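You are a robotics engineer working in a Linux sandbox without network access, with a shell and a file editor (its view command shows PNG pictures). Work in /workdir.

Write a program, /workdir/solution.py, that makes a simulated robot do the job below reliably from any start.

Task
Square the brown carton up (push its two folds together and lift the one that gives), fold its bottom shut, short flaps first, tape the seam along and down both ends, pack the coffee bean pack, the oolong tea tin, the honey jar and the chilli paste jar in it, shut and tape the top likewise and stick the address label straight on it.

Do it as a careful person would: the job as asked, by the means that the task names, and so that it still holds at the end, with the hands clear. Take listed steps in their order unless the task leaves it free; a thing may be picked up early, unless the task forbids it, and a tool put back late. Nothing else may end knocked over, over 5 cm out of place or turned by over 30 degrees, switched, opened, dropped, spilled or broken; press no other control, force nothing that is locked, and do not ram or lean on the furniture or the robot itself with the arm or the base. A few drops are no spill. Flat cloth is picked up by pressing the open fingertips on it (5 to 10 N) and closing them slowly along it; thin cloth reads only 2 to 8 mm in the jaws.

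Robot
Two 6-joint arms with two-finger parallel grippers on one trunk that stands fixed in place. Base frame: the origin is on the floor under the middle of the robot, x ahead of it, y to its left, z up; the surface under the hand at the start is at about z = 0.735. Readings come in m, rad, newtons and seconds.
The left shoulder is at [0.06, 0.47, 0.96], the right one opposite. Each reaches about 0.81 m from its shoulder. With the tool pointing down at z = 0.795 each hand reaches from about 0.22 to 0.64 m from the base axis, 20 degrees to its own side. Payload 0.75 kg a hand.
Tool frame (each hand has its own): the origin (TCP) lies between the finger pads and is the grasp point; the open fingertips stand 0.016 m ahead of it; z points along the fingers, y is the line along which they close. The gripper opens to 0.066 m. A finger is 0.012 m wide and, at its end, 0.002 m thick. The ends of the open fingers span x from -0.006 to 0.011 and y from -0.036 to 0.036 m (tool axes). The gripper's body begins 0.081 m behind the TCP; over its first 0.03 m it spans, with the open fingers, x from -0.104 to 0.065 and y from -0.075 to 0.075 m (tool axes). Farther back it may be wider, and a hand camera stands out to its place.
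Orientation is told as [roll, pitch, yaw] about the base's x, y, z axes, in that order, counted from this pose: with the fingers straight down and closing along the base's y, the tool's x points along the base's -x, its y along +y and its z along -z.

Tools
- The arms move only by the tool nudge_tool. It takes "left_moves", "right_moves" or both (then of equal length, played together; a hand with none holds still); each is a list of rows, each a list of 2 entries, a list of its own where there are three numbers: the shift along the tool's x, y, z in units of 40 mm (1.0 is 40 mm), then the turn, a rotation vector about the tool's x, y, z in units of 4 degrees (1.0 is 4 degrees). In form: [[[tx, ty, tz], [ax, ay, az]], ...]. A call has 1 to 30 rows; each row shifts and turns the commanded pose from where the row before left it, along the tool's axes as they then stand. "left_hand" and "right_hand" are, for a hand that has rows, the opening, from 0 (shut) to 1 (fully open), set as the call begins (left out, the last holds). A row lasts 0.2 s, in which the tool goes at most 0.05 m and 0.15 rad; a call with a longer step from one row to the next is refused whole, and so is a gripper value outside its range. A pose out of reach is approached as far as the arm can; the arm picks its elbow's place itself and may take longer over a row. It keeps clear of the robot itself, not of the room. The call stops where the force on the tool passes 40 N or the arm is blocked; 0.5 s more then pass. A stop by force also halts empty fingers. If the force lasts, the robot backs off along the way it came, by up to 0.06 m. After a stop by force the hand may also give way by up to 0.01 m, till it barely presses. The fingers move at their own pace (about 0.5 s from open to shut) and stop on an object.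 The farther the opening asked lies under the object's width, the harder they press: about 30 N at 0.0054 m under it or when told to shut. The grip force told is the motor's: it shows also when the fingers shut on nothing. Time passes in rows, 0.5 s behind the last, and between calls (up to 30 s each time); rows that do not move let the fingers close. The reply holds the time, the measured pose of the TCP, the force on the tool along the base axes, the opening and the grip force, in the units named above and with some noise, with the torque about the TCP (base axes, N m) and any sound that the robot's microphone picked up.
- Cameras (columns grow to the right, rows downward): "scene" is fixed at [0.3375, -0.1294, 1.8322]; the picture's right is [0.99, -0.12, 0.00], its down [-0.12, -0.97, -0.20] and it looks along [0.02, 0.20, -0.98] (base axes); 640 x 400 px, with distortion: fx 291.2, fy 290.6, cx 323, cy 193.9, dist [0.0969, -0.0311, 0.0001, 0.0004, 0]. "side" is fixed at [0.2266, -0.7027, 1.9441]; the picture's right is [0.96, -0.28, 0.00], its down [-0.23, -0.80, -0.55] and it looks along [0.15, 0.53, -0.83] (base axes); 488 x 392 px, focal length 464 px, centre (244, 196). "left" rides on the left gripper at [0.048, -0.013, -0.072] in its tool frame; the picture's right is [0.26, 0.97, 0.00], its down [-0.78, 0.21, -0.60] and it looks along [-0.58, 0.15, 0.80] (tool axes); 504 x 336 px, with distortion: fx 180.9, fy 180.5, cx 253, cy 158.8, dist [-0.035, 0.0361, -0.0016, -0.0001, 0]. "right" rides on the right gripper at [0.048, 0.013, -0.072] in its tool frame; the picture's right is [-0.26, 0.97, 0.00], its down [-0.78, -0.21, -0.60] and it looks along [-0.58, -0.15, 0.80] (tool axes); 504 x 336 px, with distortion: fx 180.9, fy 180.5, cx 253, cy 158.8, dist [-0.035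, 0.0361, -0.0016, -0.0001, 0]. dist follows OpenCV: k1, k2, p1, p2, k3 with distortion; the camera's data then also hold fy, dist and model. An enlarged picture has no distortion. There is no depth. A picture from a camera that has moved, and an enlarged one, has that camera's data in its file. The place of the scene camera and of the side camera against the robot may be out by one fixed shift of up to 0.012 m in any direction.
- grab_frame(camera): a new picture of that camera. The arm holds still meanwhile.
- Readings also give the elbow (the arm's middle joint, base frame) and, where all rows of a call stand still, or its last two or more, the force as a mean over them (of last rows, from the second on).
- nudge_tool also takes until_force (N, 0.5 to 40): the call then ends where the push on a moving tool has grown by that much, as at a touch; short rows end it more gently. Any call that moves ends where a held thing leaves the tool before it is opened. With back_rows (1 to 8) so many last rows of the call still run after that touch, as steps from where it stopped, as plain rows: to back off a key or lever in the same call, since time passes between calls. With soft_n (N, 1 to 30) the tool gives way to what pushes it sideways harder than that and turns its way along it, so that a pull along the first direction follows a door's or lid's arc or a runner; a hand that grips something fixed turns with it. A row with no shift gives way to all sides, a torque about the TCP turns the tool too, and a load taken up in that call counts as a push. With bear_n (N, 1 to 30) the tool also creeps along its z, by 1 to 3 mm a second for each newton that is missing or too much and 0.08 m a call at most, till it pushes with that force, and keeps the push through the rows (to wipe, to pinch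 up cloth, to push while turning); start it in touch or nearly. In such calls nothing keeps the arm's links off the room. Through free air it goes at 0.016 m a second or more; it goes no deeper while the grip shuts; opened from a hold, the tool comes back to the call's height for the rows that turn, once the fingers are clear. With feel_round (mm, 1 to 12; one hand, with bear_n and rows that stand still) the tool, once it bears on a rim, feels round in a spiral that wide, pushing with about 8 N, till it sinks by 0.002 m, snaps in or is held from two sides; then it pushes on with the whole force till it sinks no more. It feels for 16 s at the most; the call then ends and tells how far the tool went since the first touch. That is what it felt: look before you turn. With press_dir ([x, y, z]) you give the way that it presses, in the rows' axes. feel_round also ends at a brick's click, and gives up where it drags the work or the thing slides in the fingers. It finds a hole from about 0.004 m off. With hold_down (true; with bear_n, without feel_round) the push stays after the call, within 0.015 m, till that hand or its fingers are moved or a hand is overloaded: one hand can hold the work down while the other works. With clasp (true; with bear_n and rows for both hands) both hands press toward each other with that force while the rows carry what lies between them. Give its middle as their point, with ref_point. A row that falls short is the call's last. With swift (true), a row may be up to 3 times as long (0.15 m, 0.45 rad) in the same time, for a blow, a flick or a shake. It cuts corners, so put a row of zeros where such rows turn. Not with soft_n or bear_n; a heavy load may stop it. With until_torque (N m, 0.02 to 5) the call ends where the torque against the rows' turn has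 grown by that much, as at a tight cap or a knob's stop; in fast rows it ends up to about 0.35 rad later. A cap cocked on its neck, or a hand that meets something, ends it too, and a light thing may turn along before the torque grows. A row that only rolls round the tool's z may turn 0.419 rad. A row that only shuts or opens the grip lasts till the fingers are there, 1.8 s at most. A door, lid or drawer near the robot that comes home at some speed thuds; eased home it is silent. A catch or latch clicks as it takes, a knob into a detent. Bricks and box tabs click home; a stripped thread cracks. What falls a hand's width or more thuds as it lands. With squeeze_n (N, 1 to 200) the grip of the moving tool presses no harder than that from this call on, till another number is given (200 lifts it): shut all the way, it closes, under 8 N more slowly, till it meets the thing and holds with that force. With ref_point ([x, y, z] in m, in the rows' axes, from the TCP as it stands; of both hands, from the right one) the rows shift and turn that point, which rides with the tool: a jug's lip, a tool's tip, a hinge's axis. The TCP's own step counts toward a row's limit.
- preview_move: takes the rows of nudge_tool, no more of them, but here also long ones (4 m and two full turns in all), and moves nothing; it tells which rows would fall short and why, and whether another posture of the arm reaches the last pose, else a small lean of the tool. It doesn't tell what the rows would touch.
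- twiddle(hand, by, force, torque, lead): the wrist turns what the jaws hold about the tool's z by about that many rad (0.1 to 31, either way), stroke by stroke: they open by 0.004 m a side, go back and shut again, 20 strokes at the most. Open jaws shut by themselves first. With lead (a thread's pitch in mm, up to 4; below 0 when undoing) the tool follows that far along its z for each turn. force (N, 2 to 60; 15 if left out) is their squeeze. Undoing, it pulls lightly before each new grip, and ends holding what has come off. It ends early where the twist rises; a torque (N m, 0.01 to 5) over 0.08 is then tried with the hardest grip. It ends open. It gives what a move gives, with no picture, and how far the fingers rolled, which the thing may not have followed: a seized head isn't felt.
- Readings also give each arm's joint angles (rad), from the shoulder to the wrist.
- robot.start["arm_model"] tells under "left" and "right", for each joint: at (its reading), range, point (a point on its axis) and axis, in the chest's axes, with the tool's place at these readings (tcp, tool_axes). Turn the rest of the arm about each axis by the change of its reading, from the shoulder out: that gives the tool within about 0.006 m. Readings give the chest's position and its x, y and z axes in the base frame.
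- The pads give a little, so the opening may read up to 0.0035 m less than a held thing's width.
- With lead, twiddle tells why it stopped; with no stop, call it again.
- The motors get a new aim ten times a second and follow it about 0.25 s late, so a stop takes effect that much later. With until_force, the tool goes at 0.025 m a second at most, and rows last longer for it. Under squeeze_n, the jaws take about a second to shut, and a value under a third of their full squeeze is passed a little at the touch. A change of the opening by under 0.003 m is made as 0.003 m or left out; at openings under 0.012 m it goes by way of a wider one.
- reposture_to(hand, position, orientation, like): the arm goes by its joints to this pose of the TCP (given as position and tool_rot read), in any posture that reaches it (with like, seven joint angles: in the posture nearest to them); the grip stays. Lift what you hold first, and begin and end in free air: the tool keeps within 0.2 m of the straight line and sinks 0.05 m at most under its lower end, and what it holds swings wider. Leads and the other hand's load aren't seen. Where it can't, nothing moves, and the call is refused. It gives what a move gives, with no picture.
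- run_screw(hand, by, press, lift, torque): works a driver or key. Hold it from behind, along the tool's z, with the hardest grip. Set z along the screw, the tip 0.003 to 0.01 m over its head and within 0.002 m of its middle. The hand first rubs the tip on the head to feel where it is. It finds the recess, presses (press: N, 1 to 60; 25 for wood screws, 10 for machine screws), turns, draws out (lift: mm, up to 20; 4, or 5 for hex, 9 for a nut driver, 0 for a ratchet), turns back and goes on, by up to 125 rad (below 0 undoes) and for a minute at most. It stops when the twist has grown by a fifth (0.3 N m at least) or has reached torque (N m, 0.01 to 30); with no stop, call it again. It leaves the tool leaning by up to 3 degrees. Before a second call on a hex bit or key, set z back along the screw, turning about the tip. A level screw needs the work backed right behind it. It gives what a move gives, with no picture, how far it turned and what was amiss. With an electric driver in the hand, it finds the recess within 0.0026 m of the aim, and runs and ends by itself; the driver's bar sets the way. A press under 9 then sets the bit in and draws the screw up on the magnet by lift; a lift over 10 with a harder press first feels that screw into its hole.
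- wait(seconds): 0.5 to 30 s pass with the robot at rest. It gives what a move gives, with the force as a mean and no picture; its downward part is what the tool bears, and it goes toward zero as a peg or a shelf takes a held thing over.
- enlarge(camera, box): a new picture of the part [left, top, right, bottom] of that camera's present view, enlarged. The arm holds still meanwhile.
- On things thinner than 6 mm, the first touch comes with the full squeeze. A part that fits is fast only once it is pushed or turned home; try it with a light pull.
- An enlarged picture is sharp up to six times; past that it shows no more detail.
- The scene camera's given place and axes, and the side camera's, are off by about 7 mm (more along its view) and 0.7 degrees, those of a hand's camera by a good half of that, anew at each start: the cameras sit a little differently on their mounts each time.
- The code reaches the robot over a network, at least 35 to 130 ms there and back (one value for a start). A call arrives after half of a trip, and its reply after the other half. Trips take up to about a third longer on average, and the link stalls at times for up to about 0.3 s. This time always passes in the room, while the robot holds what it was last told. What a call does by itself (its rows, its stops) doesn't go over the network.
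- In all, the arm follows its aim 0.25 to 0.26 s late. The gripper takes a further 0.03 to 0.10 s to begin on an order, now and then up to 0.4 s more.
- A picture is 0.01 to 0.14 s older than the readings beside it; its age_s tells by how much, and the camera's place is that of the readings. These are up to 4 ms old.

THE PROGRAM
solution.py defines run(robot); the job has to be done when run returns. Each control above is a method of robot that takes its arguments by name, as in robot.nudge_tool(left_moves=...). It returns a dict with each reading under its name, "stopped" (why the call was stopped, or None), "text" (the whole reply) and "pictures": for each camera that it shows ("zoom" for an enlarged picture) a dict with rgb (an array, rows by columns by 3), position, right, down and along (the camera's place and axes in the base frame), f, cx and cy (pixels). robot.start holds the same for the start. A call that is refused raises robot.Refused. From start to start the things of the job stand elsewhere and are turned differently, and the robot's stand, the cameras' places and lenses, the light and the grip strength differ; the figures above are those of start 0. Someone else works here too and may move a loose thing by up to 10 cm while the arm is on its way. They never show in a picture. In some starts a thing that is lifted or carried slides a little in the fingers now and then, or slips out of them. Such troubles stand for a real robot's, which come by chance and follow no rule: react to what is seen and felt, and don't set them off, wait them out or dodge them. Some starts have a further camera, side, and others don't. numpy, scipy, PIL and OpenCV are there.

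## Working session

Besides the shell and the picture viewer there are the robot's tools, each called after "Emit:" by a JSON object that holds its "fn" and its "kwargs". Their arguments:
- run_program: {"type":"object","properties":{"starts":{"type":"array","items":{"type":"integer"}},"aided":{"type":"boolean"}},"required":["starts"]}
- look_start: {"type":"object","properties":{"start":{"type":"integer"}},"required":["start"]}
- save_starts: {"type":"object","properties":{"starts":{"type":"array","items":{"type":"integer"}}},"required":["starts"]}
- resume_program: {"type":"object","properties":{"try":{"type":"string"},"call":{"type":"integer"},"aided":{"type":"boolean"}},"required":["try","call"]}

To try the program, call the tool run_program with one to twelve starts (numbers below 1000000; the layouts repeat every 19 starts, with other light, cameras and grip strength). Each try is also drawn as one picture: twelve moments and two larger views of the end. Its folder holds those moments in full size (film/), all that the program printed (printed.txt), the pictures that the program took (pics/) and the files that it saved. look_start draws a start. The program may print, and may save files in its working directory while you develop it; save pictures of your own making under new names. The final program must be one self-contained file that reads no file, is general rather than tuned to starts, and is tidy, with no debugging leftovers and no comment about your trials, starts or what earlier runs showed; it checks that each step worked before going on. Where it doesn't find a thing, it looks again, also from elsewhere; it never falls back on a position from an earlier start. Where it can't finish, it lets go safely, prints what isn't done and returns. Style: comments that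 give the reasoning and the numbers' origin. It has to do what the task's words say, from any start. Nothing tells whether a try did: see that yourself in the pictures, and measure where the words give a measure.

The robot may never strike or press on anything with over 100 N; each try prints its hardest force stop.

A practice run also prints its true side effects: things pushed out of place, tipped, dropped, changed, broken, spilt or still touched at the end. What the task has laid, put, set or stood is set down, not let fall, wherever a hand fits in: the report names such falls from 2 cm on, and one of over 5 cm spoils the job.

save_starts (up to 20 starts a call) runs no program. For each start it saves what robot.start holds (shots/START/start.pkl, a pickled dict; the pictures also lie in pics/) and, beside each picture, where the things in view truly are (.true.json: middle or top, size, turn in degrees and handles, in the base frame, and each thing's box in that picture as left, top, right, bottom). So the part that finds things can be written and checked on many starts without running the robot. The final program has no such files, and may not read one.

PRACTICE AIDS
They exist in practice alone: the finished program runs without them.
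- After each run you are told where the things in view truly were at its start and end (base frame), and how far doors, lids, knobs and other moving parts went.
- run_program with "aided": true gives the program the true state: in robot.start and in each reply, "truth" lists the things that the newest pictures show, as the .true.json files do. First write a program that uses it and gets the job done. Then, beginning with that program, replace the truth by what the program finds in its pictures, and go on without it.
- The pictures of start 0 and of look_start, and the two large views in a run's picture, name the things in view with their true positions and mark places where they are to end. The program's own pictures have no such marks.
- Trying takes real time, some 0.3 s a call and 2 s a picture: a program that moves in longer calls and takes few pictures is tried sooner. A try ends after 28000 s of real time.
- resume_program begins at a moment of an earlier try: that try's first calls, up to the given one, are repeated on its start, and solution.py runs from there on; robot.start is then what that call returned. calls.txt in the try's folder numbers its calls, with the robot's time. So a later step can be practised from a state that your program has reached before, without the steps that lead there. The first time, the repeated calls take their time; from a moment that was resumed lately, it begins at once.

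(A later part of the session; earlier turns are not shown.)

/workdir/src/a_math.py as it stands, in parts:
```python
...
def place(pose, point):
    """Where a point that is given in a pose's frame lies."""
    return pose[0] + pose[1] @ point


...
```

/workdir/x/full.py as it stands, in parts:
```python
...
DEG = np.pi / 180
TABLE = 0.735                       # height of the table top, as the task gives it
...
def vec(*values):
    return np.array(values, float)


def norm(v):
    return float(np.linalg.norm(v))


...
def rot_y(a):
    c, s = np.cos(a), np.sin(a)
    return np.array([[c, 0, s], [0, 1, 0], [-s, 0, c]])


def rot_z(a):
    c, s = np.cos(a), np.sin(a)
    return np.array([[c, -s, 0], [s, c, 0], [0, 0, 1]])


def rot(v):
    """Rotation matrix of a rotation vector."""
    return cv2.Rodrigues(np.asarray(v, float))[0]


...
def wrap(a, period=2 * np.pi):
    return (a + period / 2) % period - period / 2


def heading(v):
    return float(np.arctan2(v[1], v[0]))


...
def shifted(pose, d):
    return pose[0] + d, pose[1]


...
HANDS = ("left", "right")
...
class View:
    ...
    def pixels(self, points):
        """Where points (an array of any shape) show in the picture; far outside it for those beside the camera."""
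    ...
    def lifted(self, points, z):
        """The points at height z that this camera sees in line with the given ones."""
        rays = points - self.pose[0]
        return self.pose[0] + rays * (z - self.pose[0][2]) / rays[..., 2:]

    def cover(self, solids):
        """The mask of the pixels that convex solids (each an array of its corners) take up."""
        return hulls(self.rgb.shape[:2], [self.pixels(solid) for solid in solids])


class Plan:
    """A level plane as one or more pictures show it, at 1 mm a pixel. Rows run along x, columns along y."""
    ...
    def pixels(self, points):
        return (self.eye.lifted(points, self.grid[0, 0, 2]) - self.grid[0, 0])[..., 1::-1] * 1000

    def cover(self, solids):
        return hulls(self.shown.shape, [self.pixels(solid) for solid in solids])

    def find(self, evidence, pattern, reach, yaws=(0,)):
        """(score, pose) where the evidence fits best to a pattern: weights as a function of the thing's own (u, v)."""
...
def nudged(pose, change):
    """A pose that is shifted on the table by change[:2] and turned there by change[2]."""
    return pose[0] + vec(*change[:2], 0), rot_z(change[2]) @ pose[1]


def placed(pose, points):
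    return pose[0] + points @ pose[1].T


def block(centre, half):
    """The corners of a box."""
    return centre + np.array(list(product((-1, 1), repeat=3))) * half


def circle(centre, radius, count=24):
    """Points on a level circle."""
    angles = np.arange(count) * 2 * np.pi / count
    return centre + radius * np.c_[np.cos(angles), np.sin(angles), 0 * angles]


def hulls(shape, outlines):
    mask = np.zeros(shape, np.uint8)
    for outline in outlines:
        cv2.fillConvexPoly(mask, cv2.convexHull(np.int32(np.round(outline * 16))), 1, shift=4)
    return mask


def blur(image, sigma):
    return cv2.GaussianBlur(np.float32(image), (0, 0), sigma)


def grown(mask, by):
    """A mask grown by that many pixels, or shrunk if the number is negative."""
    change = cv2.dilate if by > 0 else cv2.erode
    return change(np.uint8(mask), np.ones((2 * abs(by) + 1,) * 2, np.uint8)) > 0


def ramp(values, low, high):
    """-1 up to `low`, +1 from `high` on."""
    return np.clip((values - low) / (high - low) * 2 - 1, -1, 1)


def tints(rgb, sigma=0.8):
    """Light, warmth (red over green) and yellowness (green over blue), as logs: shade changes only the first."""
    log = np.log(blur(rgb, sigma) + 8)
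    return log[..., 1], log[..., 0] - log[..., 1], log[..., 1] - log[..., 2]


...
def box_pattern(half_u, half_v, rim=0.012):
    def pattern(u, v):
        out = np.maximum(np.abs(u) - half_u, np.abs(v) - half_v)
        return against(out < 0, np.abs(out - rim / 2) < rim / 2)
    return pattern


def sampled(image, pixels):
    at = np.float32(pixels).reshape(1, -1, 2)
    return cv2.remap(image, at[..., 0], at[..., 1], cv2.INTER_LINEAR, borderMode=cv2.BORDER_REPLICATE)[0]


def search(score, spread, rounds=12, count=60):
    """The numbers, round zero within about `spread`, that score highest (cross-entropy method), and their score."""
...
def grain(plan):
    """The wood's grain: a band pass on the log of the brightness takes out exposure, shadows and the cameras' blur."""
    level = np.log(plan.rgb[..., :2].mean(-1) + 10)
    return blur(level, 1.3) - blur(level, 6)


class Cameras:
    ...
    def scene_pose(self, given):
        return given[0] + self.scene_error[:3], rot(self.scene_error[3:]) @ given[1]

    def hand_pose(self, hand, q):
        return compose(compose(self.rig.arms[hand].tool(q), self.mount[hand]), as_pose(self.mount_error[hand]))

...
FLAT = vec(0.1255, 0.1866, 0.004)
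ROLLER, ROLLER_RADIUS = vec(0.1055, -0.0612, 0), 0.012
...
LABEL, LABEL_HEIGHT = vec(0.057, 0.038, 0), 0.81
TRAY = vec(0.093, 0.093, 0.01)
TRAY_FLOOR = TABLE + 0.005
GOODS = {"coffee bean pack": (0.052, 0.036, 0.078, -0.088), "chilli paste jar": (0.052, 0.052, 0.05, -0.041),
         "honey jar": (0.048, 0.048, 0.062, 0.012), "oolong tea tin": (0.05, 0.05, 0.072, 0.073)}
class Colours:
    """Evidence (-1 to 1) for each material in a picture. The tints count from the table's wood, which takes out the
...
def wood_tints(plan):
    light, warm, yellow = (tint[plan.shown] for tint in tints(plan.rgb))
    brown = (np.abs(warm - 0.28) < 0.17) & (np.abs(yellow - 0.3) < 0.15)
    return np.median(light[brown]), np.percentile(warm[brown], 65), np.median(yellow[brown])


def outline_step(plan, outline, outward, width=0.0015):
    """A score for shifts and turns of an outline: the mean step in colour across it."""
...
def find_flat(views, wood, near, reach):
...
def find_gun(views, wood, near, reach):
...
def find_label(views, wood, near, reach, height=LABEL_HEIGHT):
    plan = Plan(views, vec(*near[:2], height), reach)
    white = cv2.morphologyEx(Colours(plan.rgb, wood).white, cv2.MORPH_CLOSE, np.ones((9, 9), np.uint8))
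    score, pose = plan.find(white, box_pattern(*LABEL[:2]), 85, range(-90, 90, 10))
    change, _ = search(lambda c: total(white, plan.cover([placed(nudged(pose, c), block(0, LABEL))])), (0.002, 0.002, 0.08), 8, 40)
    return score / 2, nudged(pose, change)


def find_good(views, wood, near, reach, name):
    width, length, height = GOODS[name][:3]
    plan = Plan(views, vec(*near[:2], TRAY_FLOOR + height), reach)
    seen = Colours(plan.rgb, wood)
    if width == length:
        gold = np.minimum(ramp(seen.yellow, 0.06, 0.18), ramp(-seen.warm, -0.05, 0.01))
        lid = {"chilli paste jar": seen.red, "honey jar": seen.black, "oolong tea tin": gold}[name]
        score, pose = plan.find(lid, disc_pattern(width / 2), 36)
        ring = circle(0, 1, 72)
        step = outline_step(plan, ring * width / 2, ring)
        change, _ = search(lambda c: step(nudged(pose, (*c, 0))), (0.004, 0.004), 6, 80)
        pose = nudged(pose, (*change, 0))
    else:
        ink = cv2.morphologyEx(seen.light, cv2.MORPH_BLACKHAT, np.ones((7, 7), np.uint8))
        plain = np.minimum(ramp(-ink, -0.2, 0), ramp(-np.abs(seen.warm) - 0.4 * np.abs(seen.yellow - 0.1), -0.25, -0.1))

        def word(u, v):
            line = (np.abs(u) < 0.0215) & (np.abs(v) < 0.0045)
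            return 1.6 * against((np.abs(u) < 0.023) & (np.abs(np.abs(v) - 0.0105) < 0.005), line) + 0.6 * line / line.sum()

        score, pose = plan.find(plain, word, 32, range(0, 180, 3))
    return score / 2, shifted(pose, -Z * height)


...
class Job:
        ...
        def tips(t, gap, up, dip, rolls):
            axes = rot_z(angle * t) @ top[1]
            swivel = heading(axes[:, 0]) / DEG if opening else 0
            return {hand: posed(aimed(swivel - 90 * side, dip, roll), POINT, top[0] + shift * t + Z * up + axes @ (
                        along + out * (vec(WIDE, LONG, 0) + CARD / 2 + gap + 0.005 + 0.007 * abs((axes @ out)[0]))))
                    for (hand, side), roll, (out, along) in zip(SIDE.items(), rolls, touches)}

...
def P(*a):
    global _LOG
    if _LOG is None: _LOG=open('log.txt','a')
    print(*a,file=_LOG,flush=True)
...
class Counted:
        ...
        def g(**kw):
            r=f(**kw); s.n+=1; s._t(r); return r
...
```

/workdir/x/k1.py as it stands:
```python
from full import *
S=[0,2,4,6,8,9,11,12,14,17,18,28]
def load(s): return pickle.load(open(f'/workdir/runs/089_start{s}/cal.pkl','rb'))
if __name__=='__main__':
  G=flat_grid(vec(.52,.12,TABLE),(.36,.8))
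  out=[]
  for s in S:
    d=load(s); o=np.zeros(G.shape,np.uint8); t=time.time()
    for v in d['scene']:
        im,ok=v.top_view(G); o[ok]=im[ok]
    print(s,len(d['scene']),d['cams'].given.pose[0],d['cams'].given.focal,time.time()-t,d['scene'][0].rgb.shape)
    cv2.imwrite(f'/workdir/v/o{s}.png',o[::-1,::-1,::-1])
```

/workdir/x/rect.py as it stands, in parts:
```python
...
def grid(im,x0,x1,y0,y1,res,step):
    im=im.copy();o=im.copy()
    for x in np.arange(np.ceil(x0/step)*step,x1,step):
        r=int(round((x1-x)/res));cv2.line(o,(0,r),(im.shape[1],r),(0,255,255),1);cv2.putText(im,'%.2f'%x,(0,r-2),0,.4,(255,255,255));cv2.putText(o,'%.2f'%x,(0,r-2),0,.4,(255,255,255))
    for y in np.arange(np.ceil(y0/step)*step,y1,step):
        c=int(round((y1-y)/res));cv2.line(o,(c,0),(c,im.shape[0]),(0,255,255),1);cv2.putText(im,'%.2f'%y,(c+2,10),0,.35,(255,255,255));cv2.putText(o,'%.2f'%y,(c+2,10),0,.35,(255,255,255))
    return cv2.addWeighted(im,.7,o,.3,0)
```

View /workdir/v/m.png

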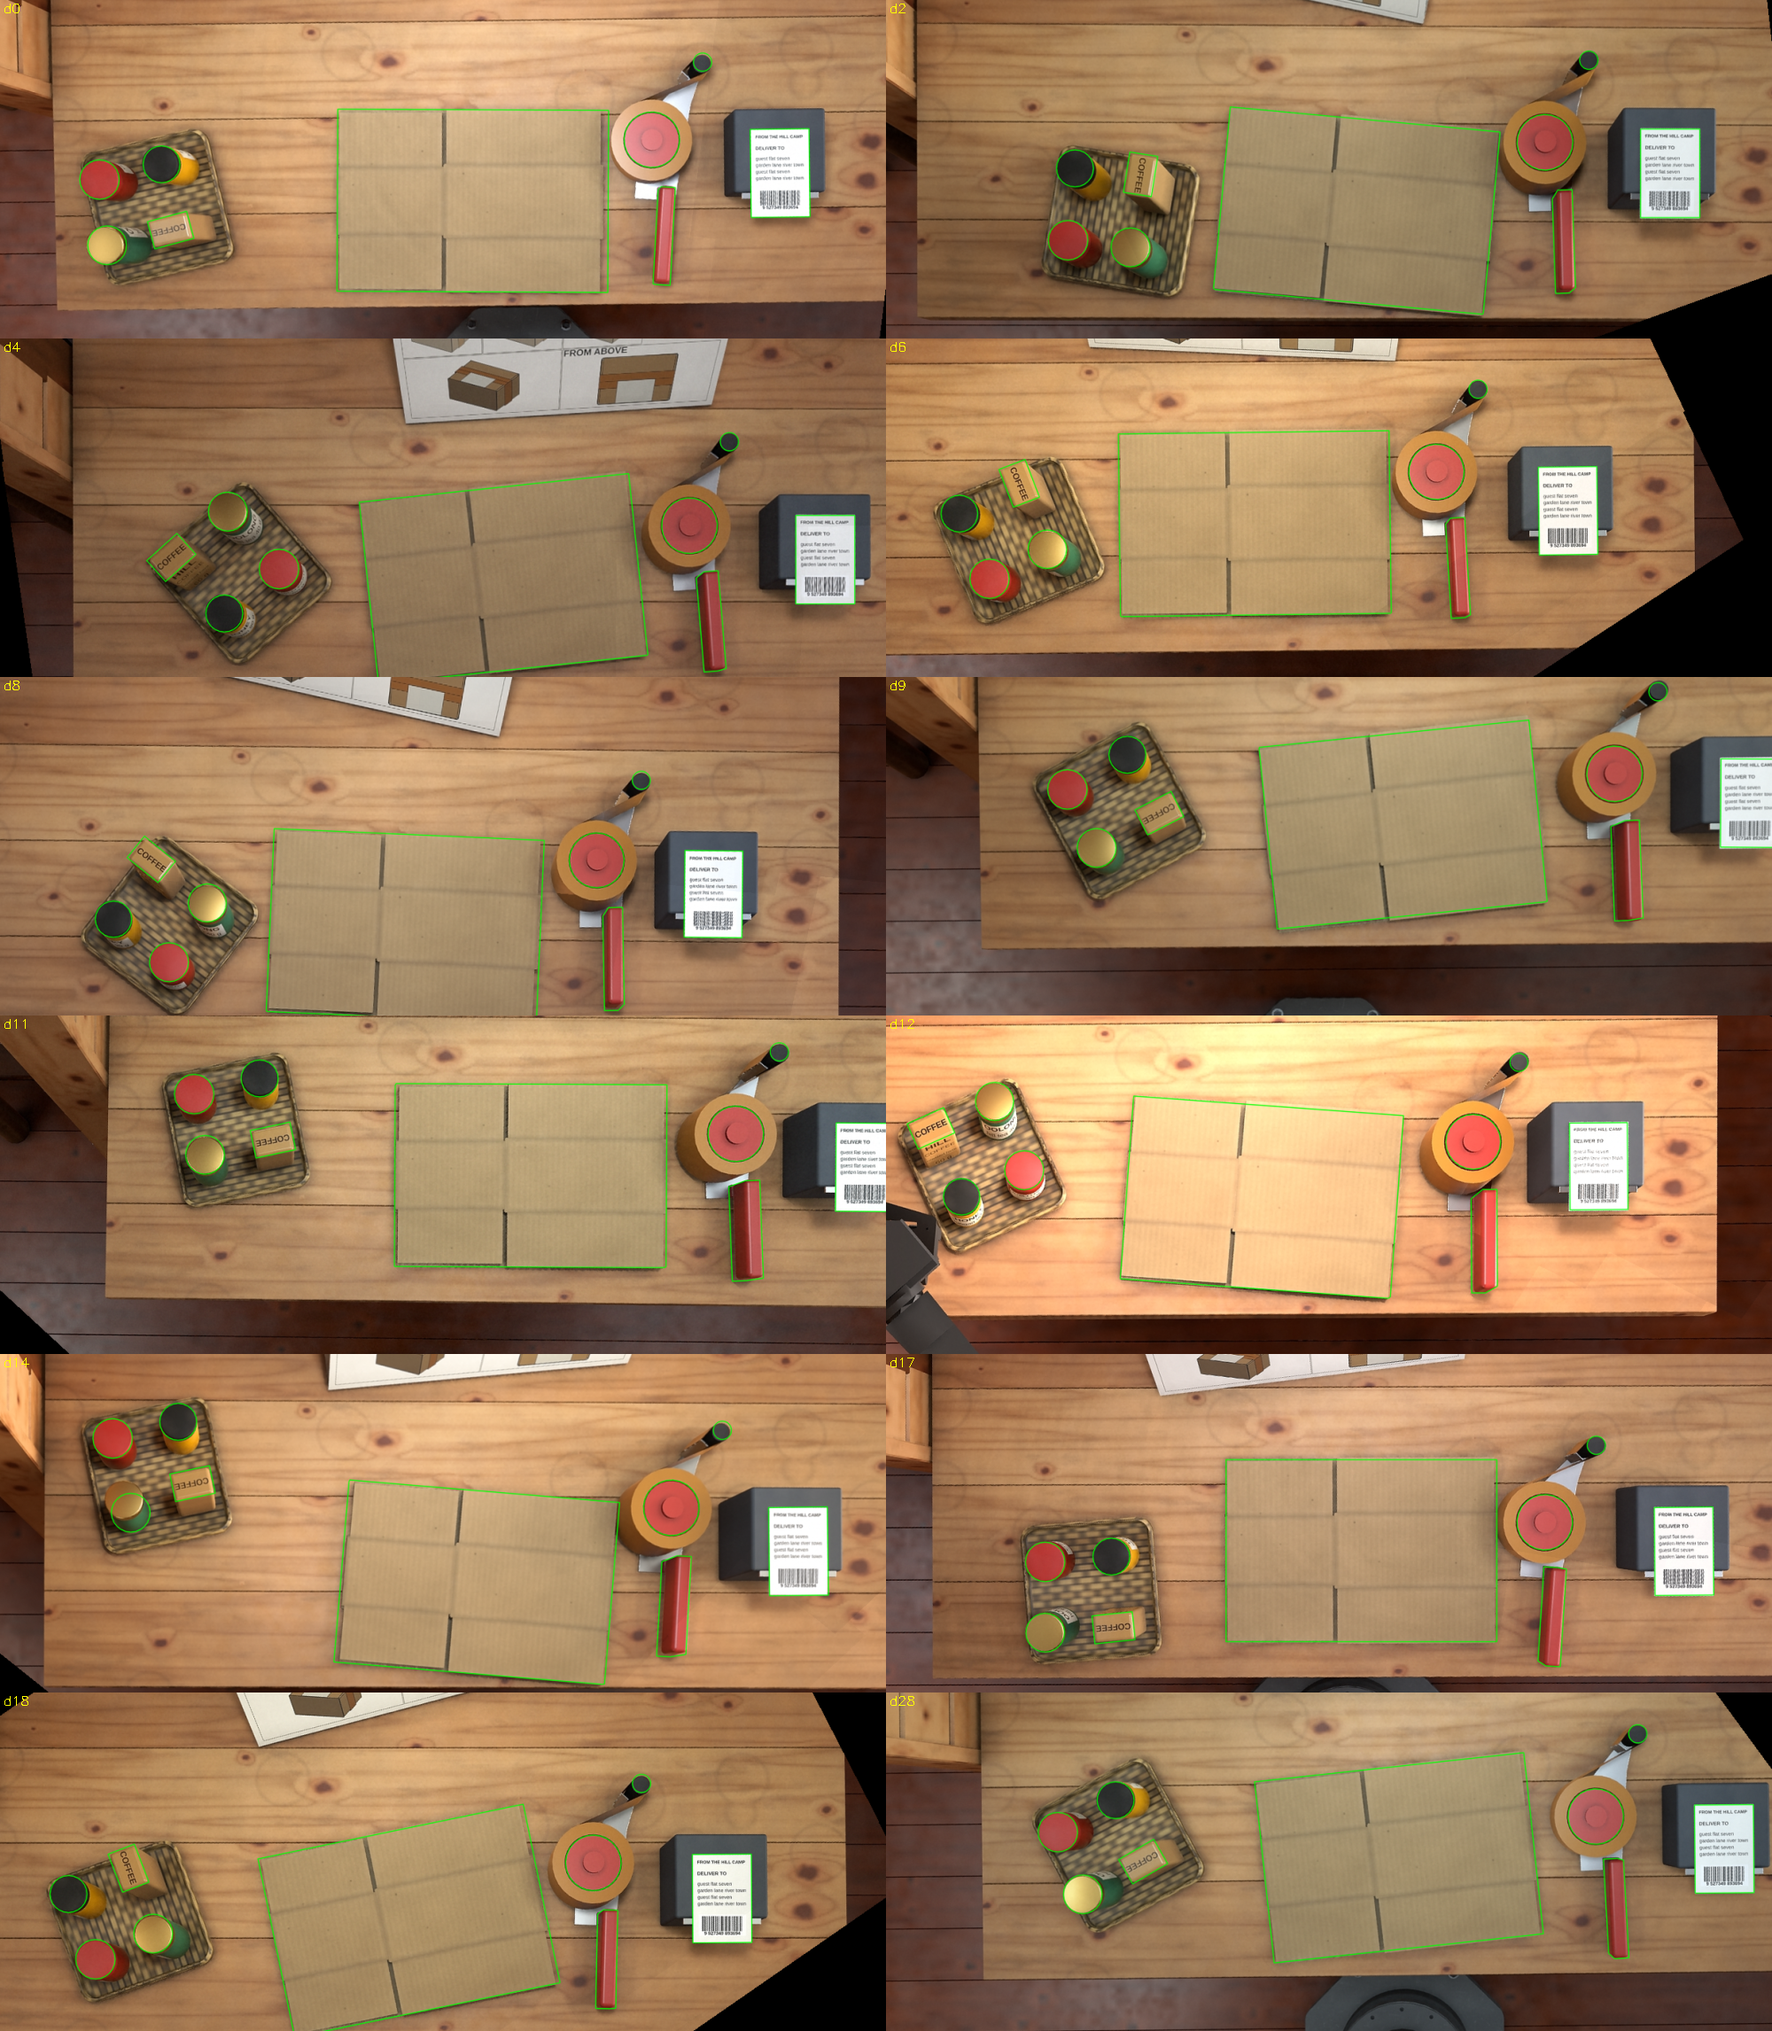

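```bash
cd /workdir && cat >> src/c2_cameras.py <<'E'

    @staticmethod
    def matches(view, table, spots, reach):
        """Which spots of the scene camera's plan of the table a hand's picture shows within `reach` mm of where it
        should: (directions from the hand's camera in its own axes, places in the plan); None if too few agree."""
        x, y = np.clip(view.pose[0][:2], (0.35, -0.4), (0.6, 0.6))
        plan = Plan([view], vec(x, y, TABLE), (0.4, 0.5))
        _, warm, yellow = tints(plan.rgb, 2)
        near = np.linalg.norm(plan.grid - view.pose[0], axis=-1) < 3.2 * (view.pose[0][2] - TABLE)      # over 18 degrees
        wood = grown(plan.shown & near & (warm > 0.1) & (yellow > 0.05) & (plan.rgb[..., 0] > 50), -6)
        band, pairs = grain(plan) * wood, []
        for spot, patch in spots:
            col, row = np.int32(np.round(plan.pixels(spot)))
            span = reach + len(patch) // 2
            window = np.s_[max(row - span, 0):max(row + span + 1, 0), max(col - span, 0):max(col + span + 1, 0)]
            if wood[window].sum() > 0.7 * patch.size and min(wood[window].shape) > len(patch) + 2:
                alike = cv2.matchTemplate(band[window], patch, cv2.TM_CCOEFF_NORMED)
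                i, j = np.unravel_index(alike[1:-1, 1:-1].argmax(), np.subtract(alike.shape, 2))
                top = alike[i:i + 3, j:j + 3]
                if top.max() == top[1, 1] > 0.55:
                    fine = [0.5 * (a - c) / (a - 2 * b + c - 1e-9) for a, b, c in (top[:, 1], top[1])]
                    pairs.append((plan.grid[window][i + 1 + len(patch) // 2, j + 1 + len(patch) // 2] + vec(*fine, 0) / 1000, spot))
        if len(pairs) < 12:
            return None
        here, there = np.array(pairs).transpose(1, 0, 2)
        agree = np.flatnonzero(cv2.findHomography(here[:, :2] * 1000, there[:, :2] * 1000, cv2.RANSAC, 1.5, maxIters=5000)[1])
        if len(agree) < max(12, 0.25 * len(pairs)):
            return None
        agree = agree[np.linspace(0, len(agree) - 1, min(len(agree), 40)).astype(int)]
        rays = (here[agree] - view.pose[0]) @ view.pose[1]
        return rays / np.linalg.norm(rays, axis=1, keepdims=True), there[agree]

    def fit(self, sights, units):
        """Sets all errors so that the hands' cameras and the scene camera agree on the spots.

        Each sight is (hand, joint readings, the joints' last ways, matches). The unknowns are counted in units of
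        their spread: the task's figures for cameras and joints, 4 mm for a shoulder's place, 0.1 degrees of backlash.
        Returns them and the median angle that is left between the cameras."""
        spread = np.r_[[0.01] * 3, [0.012] * 3, np.tile(np.repeat([0.06, 0.004, 0.007, 0.004, 0.002], [6, 3, 3, 3, 6]), 2)]

        def misfit(units):
            errors = units * spread
            self.scene_error, backlash = errors[:6], {}
            for hand, own in zip(HANDS, errors[6:].reshape(2, -1)):
                arm = self.rig.arms[hand]
                arm.offset, self.mount_error[hand], arm.base, backlash[hand] = np.split(own, [6, 12, 15])
            scene, turn, out = self.scene_pose(self.given.pose)[0], rot(errors[3:6]), []
            for hand, q, way, (rays, spots) in sights:
                lines = (spots - self.given.pose[0]) @ turn.T
                at, axes = self.hand_pose(hand, q + backlash[hand] * way)
                seen = (scene + lines * (TABLE - scene[2]) / lines[:, 2:] - at) @ axes
                out.append(seen / np.linalg.norm(seen, axis=1, keepdims=True) - rays)
            return np.concatenate(out)

        for loss in ("soft_l1", "cauchy"):
            units = least_squares(lambda units: np.r_[misfit(units).ravel() * 200, units / 2], units, loss=loss, max_nfev=15).x
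        return units, float(np.median(np.linalg.norm(misfit(units), axis=1)))

    def calibrate(self, table, bare, looks):
        """Matches the hands' pictures (hand, view, joint readings, ways) to the bare wood, ever more narrowly."""
        band = grain(table)
        corners = cv2.goodFeaturesToTrack(band, 1200, 0.01, 12, mask=np.uint8(grown(bare, -16)), blockSize=15)
        spots = [(table.grid[row, col], band[row - 16:row + 17, col - 16:col + 17]) for col, row in np.int32(corners[:, 0])]
        units = np.zeros(48)
        for reach in (70, 20, 6):
            sights = []
            for hand, view, q, way in looks:
                view.pose = self.hand_pose(hand, q)
                found = self.matches(view, table, spots, reach)
                sights += [(hand, q, way, found)] if found else []
            units, left = self.fit(sights, units)
            P('   CAL', reach, len(spots), [len(s[3][0]) for s in sights], sum(s[0] == 'left' for s in sights), round(left * 181, 2), np.round(self.scene_error[:3] * 1e3), np.round(self.scene_error[3:] / DEG, 2))  # DEV
        return sights, left
E
python3 - <<'E'
s=open('/workdir/src/c1_view.py').read()
s=s.replace('''        cv2.fillConvexPoly(mask, cv2.convexHull(np.int32(np.round(outline * 16))), 1, shift=4)''','''        cv2.fillConvexPoly(mask, cv2.convexHull(np.int32(np.round(outline * 16))), 1, shift=4)''')
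open('/workdir/src/c1_view.py','w').write(s)
s=open('/workdir/src/c3_eyes.py').read()
s=s.replace('''        step = outline_step(plan, ring * width / 2, ring)
        change, _ = search(lambda c: step(nudged(pose, (*c, 0))), (0.004, 0.004), 6, 80)
        pose = nudged(pose, (*change, 0))
''','''        step = outline_step(plan, ring * width / 2, ring)
        rough = blur(np.abs(seen.light - blur(seen.light, 2)), 1)
        inside = np.r_[ring * (width / 2 - 0.006), ring[::2] * width / 4]
        pose = max((nudged(pose, (x / 1000, y / 1000, 0)) for x, y in product(range(-15, 16), repeat=2)),
                   key=lambda p: step(p) - 3 * sampled(rough, plan.pixels(placed(p, inside))).mean())
''')
s+='''

def find_tray(views, wood, near):
    plan = Plan(views, vec(*near[:2], TRAY_FLOOR + 0.01), (0.25, 0.25))
    seen = Colours(plan.rgb, wood)
    wicker = ramp(blur(np.abs(seen.light - blur(seen.light, 3)), 3), 0.01, 0.07)
    return shifted(plan.find(wicker, box_pattern(*TRAY[:2]), 150, range(0, 90, 3))[1], -Z * 0.005)


def find_leaflet(table, wood):
    """The foot of the leaflet that leans behind the things: the longest near edge of the largest white patch."""
    white = grown(Colours(table.rgb, wood).grey > 0, 3) & (table.rgb.max(-1) > 110) & (table.grid[..., 0] > 0.56)
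    patches = cv2.findContours(np.uint8(white), cv2.RETR_EXTERNAL, cv2.CHAIN_APPROX_SIMPLE)[0]
    patch = max(patches, key=cv2.contourArea, default=None)
    if patch is None or cv2.contourArea(patch) < 8000:
        return None
    corners = np.array([table.grid[row, col] for col, row in cv2.approxPolyDP(cv2.convexHull(patch), 6, True)[:, 0]])
    a, b = max(zip(corners, np.roll(corners, 1, 0)), key=lambda edge: abs(edge[0][1] - edge[1][1]) - 3 * (edge[0][0] + edge[1][0]) / 2)
    return (a + b) / 2, rot_z(wrap(heading(b - a) - np.pi / 2, np.pi))


def find_edge(table, wood):
    """The x of the table's near edge, where the wood begins behind the darker, redder floor."""
    seen = Colours(table.rgb, wood)
    across = np.abs(table.grid[0, :, 1] - 0.1) < 0.4
    top = ((np.abs(seen.yellow) < 0.12) & (np.abs(seen.warm) < 0.15) & (seen.light > -0.6) & table.shown)[:, across]
    return table.grid[np.argmax(top.mean(1) > 0.5), 0, 0]
'''
open('/workdir/src/c3_eyes.py','w').write(s)
E
./build.py - && cat > x/k8.py <<'E'
from k1 import *
import full
full.P=lambda *a:print(*a,flush=True)
from k2 import tips
def draw(plan,img,pts,c=(0,255,0)):
    h=cv2.convexHull(np.int32(np.round(plan.pixels(pts)*16))); cv2.polylines(img,[h],True,c,1,cv2.LINE_AA,4)
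def detect(V):
    table=Plan(V,vec(.52,.12,TABLE),(.36,.8)); wood=wood_tints(Plan(V,vec(.48,.1,TABLE),(.17,.5))); R={}
    R['flat']=find_flat(V,wood,vec(.45,.1),(.3,.45))[1]; R['gun']=find_gun(V,wood,vec(.48,-.2),(.28,.3))[1]; R['label']=find_label(V,wood,vec(.45,-.35),(.17,.25))[1]
    for n in GOODS: R[n]=find_good(V,wood,vec(.47,.45),(.22,.28),n)[1]
    R['tray']=find_tray(V,wood,np.mean([R[n][0] for n in GOODS],0)); R['leaflet']=find_leaflet(table,wood); edge=find_edge(table,wood)
    solids=[placed(R['flat'],block(0,FLAT)),placed(R['gun'],np.r_[circle(Z*.03,.055),circle(-Z*.03,.055),block(ROLLER,vec(.013,.013,.03))]),placed(R['gun'],block(vec(-.125,-.01,0),vec(.068,.03,.03))),
      placed(R['label'],block(vec(.026,0,-.0375),vec(.06,.06,.0375))),placed(R['label'],block(0,LABEL)),placed(R['tray'],block(0,TRAY))]
    solids+=[placed(R[n],block(Z*g[2]/2,vec(*g[:3])/2)) for n,g in GOODS.items()]
    if R['leaflet']: solids.append(placed((R['leaflet'][0],R['leaflet'][1]@rot_y(28*DEG)),block(vec(0,0,.15),vec(.002,.215,.15))))
    seen=Colours(table.rgb,wood); w=((np.abs(seen.yellow)<.15)&(np.abs(seen.warm)<.2)&(seen.light>-.7))&table.shown
    bare=grown(grown(w,10),-10)&~grown(table.cover(solids),4)&(table.grid[...,0]>edge+.005); bare[[0,-1]]=bare[:,[0,-1]]=False
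    return table,wood,R,edge,solids,bare
if __name__=='__main__':
 for s in [int(a) for a in sys.argv[1:]] or S:
    d=load(s); V=d['scene']; c=d['cams']; t=time.time()
    table,wood,R,edge,solids,bare=detect(V)
    img=table.rgb.copy(); img[~bare]//=2
    for p in solids: draw(table,img,p)
    cv2.imwrite(f'/tmp/d{s}.png',img[::-1,::-1,::-1][:640,150:1550]); print(s,'edge',round(edge,3),round(R['label'][0][0]+.026-.195,3))
    sights,left=c.calibrate(table,bare,d['hand']); a=tips(c); pickle.dump((c,sights),open(f'/workdir/x/cal_{s}.pkl','wb'))
    h=[]
    for k in (0,1): c.fit(sights[k::2],np.zeros(48)); h.append(tips(c))
    print('   halves mm',np.round(np.abs(h[0]-h[1]).max(0)*1e3,1),'t',round(time.time()-t),flush=True)
E
sed -i 's/^G=flat_grid.*$//' x/k2.py; cd x && (python3 k8.py 0 2 4 6 8 9 > /tmp/a.txt 2>&1 & python3 k8.py 11 12 14 17 18 28 > /tmp/b.txt 2>&1; wait; cat /tmp/a.txt /tmp/b.txt | sed 's/, /,/g'); cd ..; python3 mont.py v/m.png 3 620 $(for s in 0 2 4 6 8 9 11 12 14 17 18 28; do echo /tmp/d$s.png; done)
```

```text
0 edge 0.285 0.292
   CAL 70 203 [29] 0 0.23 [-1. -5.  0.] [-0.1   0.01  0.04]
   CAL 20 203 [12,16,13,27,27] 0 0.18 [ 1. -4.  6.] [-0.2   0.6   0.09]
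Traceback (most recent call last):
  File "/workdir/x/k8.py",line 26,in <module>
    sights,left=c.calibrate(table,bare,d['hand']); a=tips(c); pickle.dump((c,sights),open(f'/workdir/x/cal_{s}.pkl','wb'))
                ~~~~~~~~~~~^^^^^^^^^^^^^^^^^^^^^^
  File "/workdir/x/full.py",line 829,in calibrate
    units,left = self.fit(sights,units)
                  ~~~~~~~~^^^^^^^^^^^^^^^
  File "/workdir/x/full.py",line 814,in fit
    units = least_squares(lambda units: np.r_[misfit(units).ravel() * 200,units / 2],units,loss=loss,max_nfev=15).x
            ~~~~~~~~~~~~~^^^^^^^^^^^^^^^^^^^^^^^^^^^^^^^^^^^^^^^^^^^^^^^^^^^^^^^^^^^^^^^^^^^^^^^^^^^^^^^^^^^^^^^^^^^^
  File "/workdir/x/full.py",line 814,in <lambda>
    units = least_squares(lambda units: np.r_[misfit(units).ravel() * 200,units / 2],units,loss=loss,max_nfev=15).x
                                              ~~~~~~^^^^^^^
  File "/workdir/x/full.py",line 811,in misfit
    return np.concatenate(out)
           ~~~~~~~~~~~~~~^^^^^
ValueError: need at least one array to concatenate
11 edge 0.315 0.313
Traceback (most recent call last):
  File "/workdir/x/k8.py",line 26,in <module>
    sights,left=c.calibrate(table,bare,d['hand']); a=tips(c); pickle.dump((c,sights),open(f'/workdir/x/cal_{s}.pkl','wb'))
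                ~~~~~~~~~~~^^^^^^^^^^^^^^^^^^^^^^
  File "/workdir/x/full.py",line 829,in calibrate
    units,left = self.fit(sights,units)
                  ~~~~~~~~^^^^^^^^^^^^^^^
  File "/workdir/x/full.py",line 814,in fit
    units = least_squares(lambda units: np.r_[misfit(units).ravel() * 200,units / 2],units,loss=loss,max_nfev=15).x
            ~~~~~~~~~~~~~^^^^^^^^^^^^^^^^^^^^^^^^^^^^^^^^^^^^^^^^^^^^^^^^^^^^^^^^^^^^^^^^^^^^^^^^^^^^^^^^^^^^^^^^^^^^
  File "/workdir/x/full.py",line 814,in <lambda>
    units = least_squares(lambda units: np.r_[misfit(units).ravel() * 200,units / 2],units,loss=loss,max_nfev=15).x
                                              ~~~~~~^^^^^^^
  File "/workdir/x/full.py",line 811,in misfit
    return np.concatenate(out)
           ~~~~~~~~~~~~~~^^^^^
ValueError: need at least one array to concatenate
```

View /workdir/v/m.png

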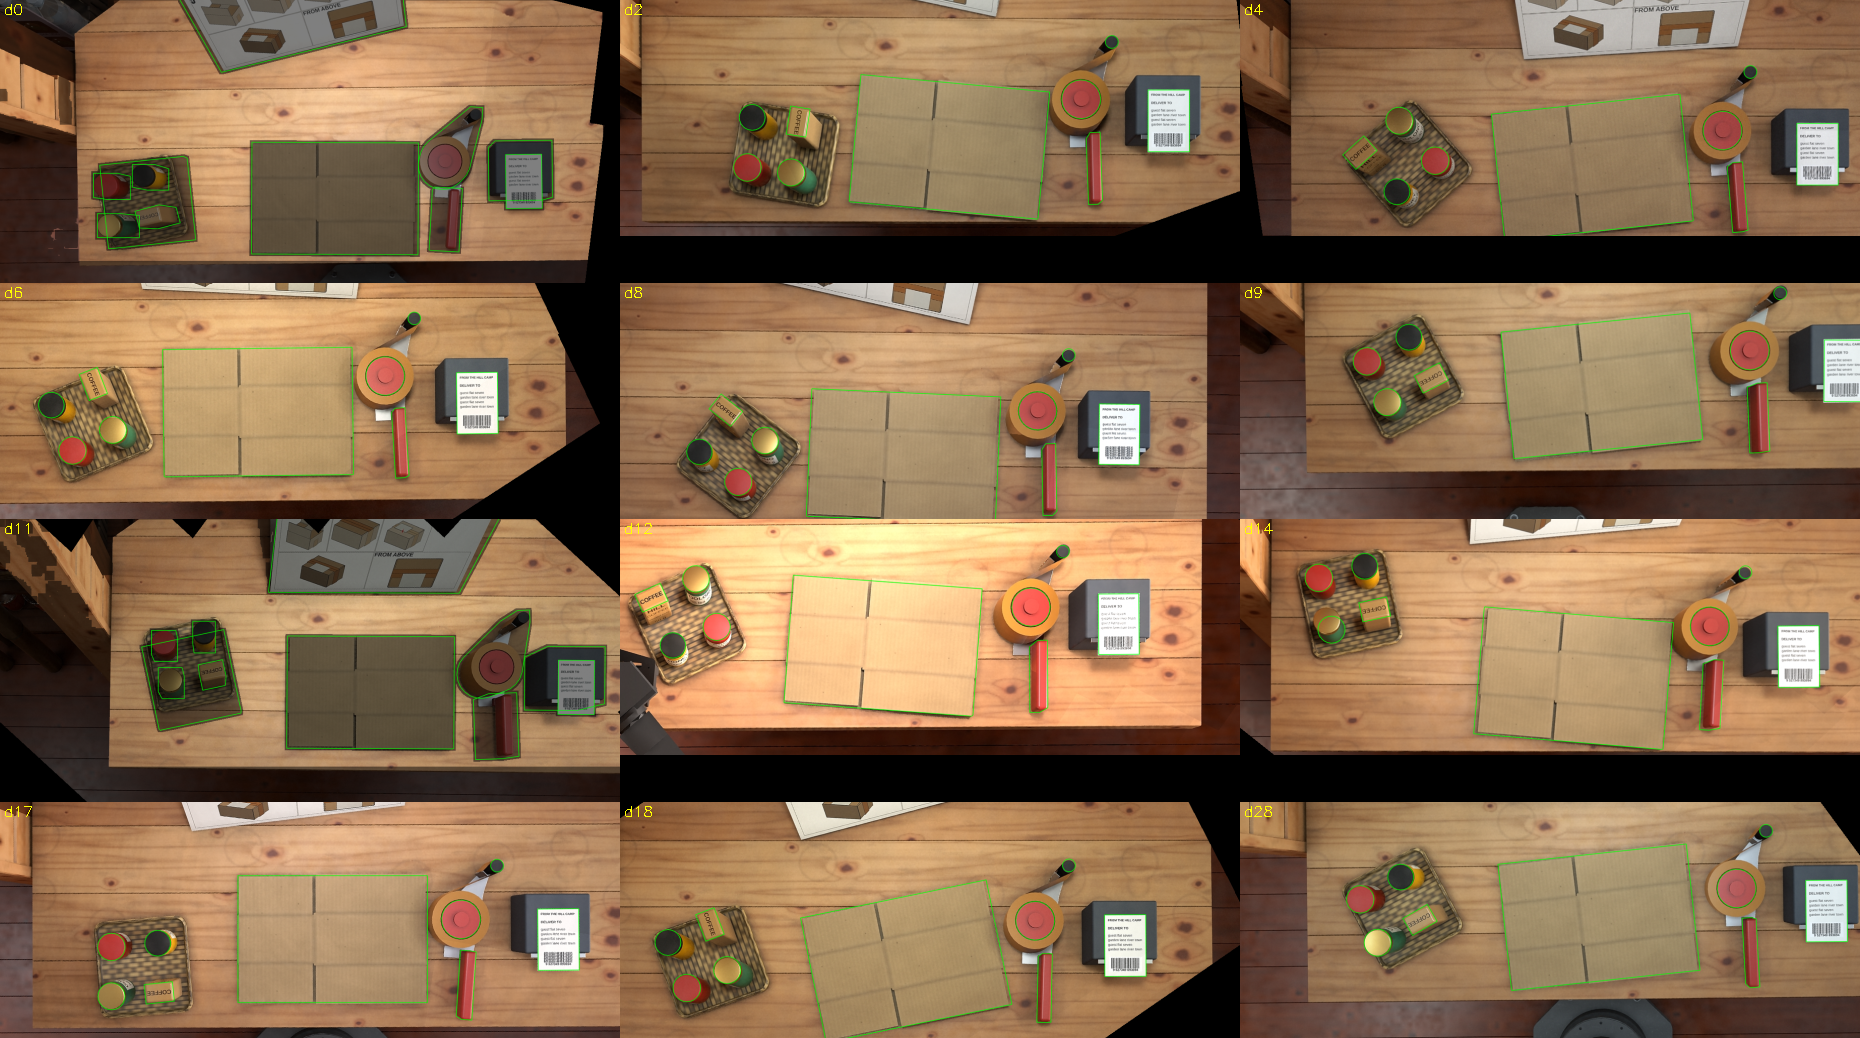

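```bash
cd /workdir/x && cat > k9.py <<'E'
from k8 import *
rows=[]
for s,i in ((28,1),(28,18),(0,4),(9,12)):
    d=load(s); h,v,q,w=d['hand'][i]
    c=v.lifted(place(v.pose,vec(0,-.35,1)),TABLE); c[:2]=np.clip(c[:2],(.4,-.5),(.6,.6))
    a=Plan(d['scene'],c,(.17,.24)); b=Plan([v],c,(.17,.24))
    g=lambda p:cv2.cvtColor(np.clip(grain(p)*1800+128,0,255).astype(np.uint8),cv2.COLOR_GRAY2RGB)
    rows.append(np.hstack([a.rgb,g(a),b.rgb,g(b)]))
cv2.imwrite('../v/m.png',np.vstack(rows)[:,:,::-1])
E
python3 k9.py
```

```text
(no output)
```

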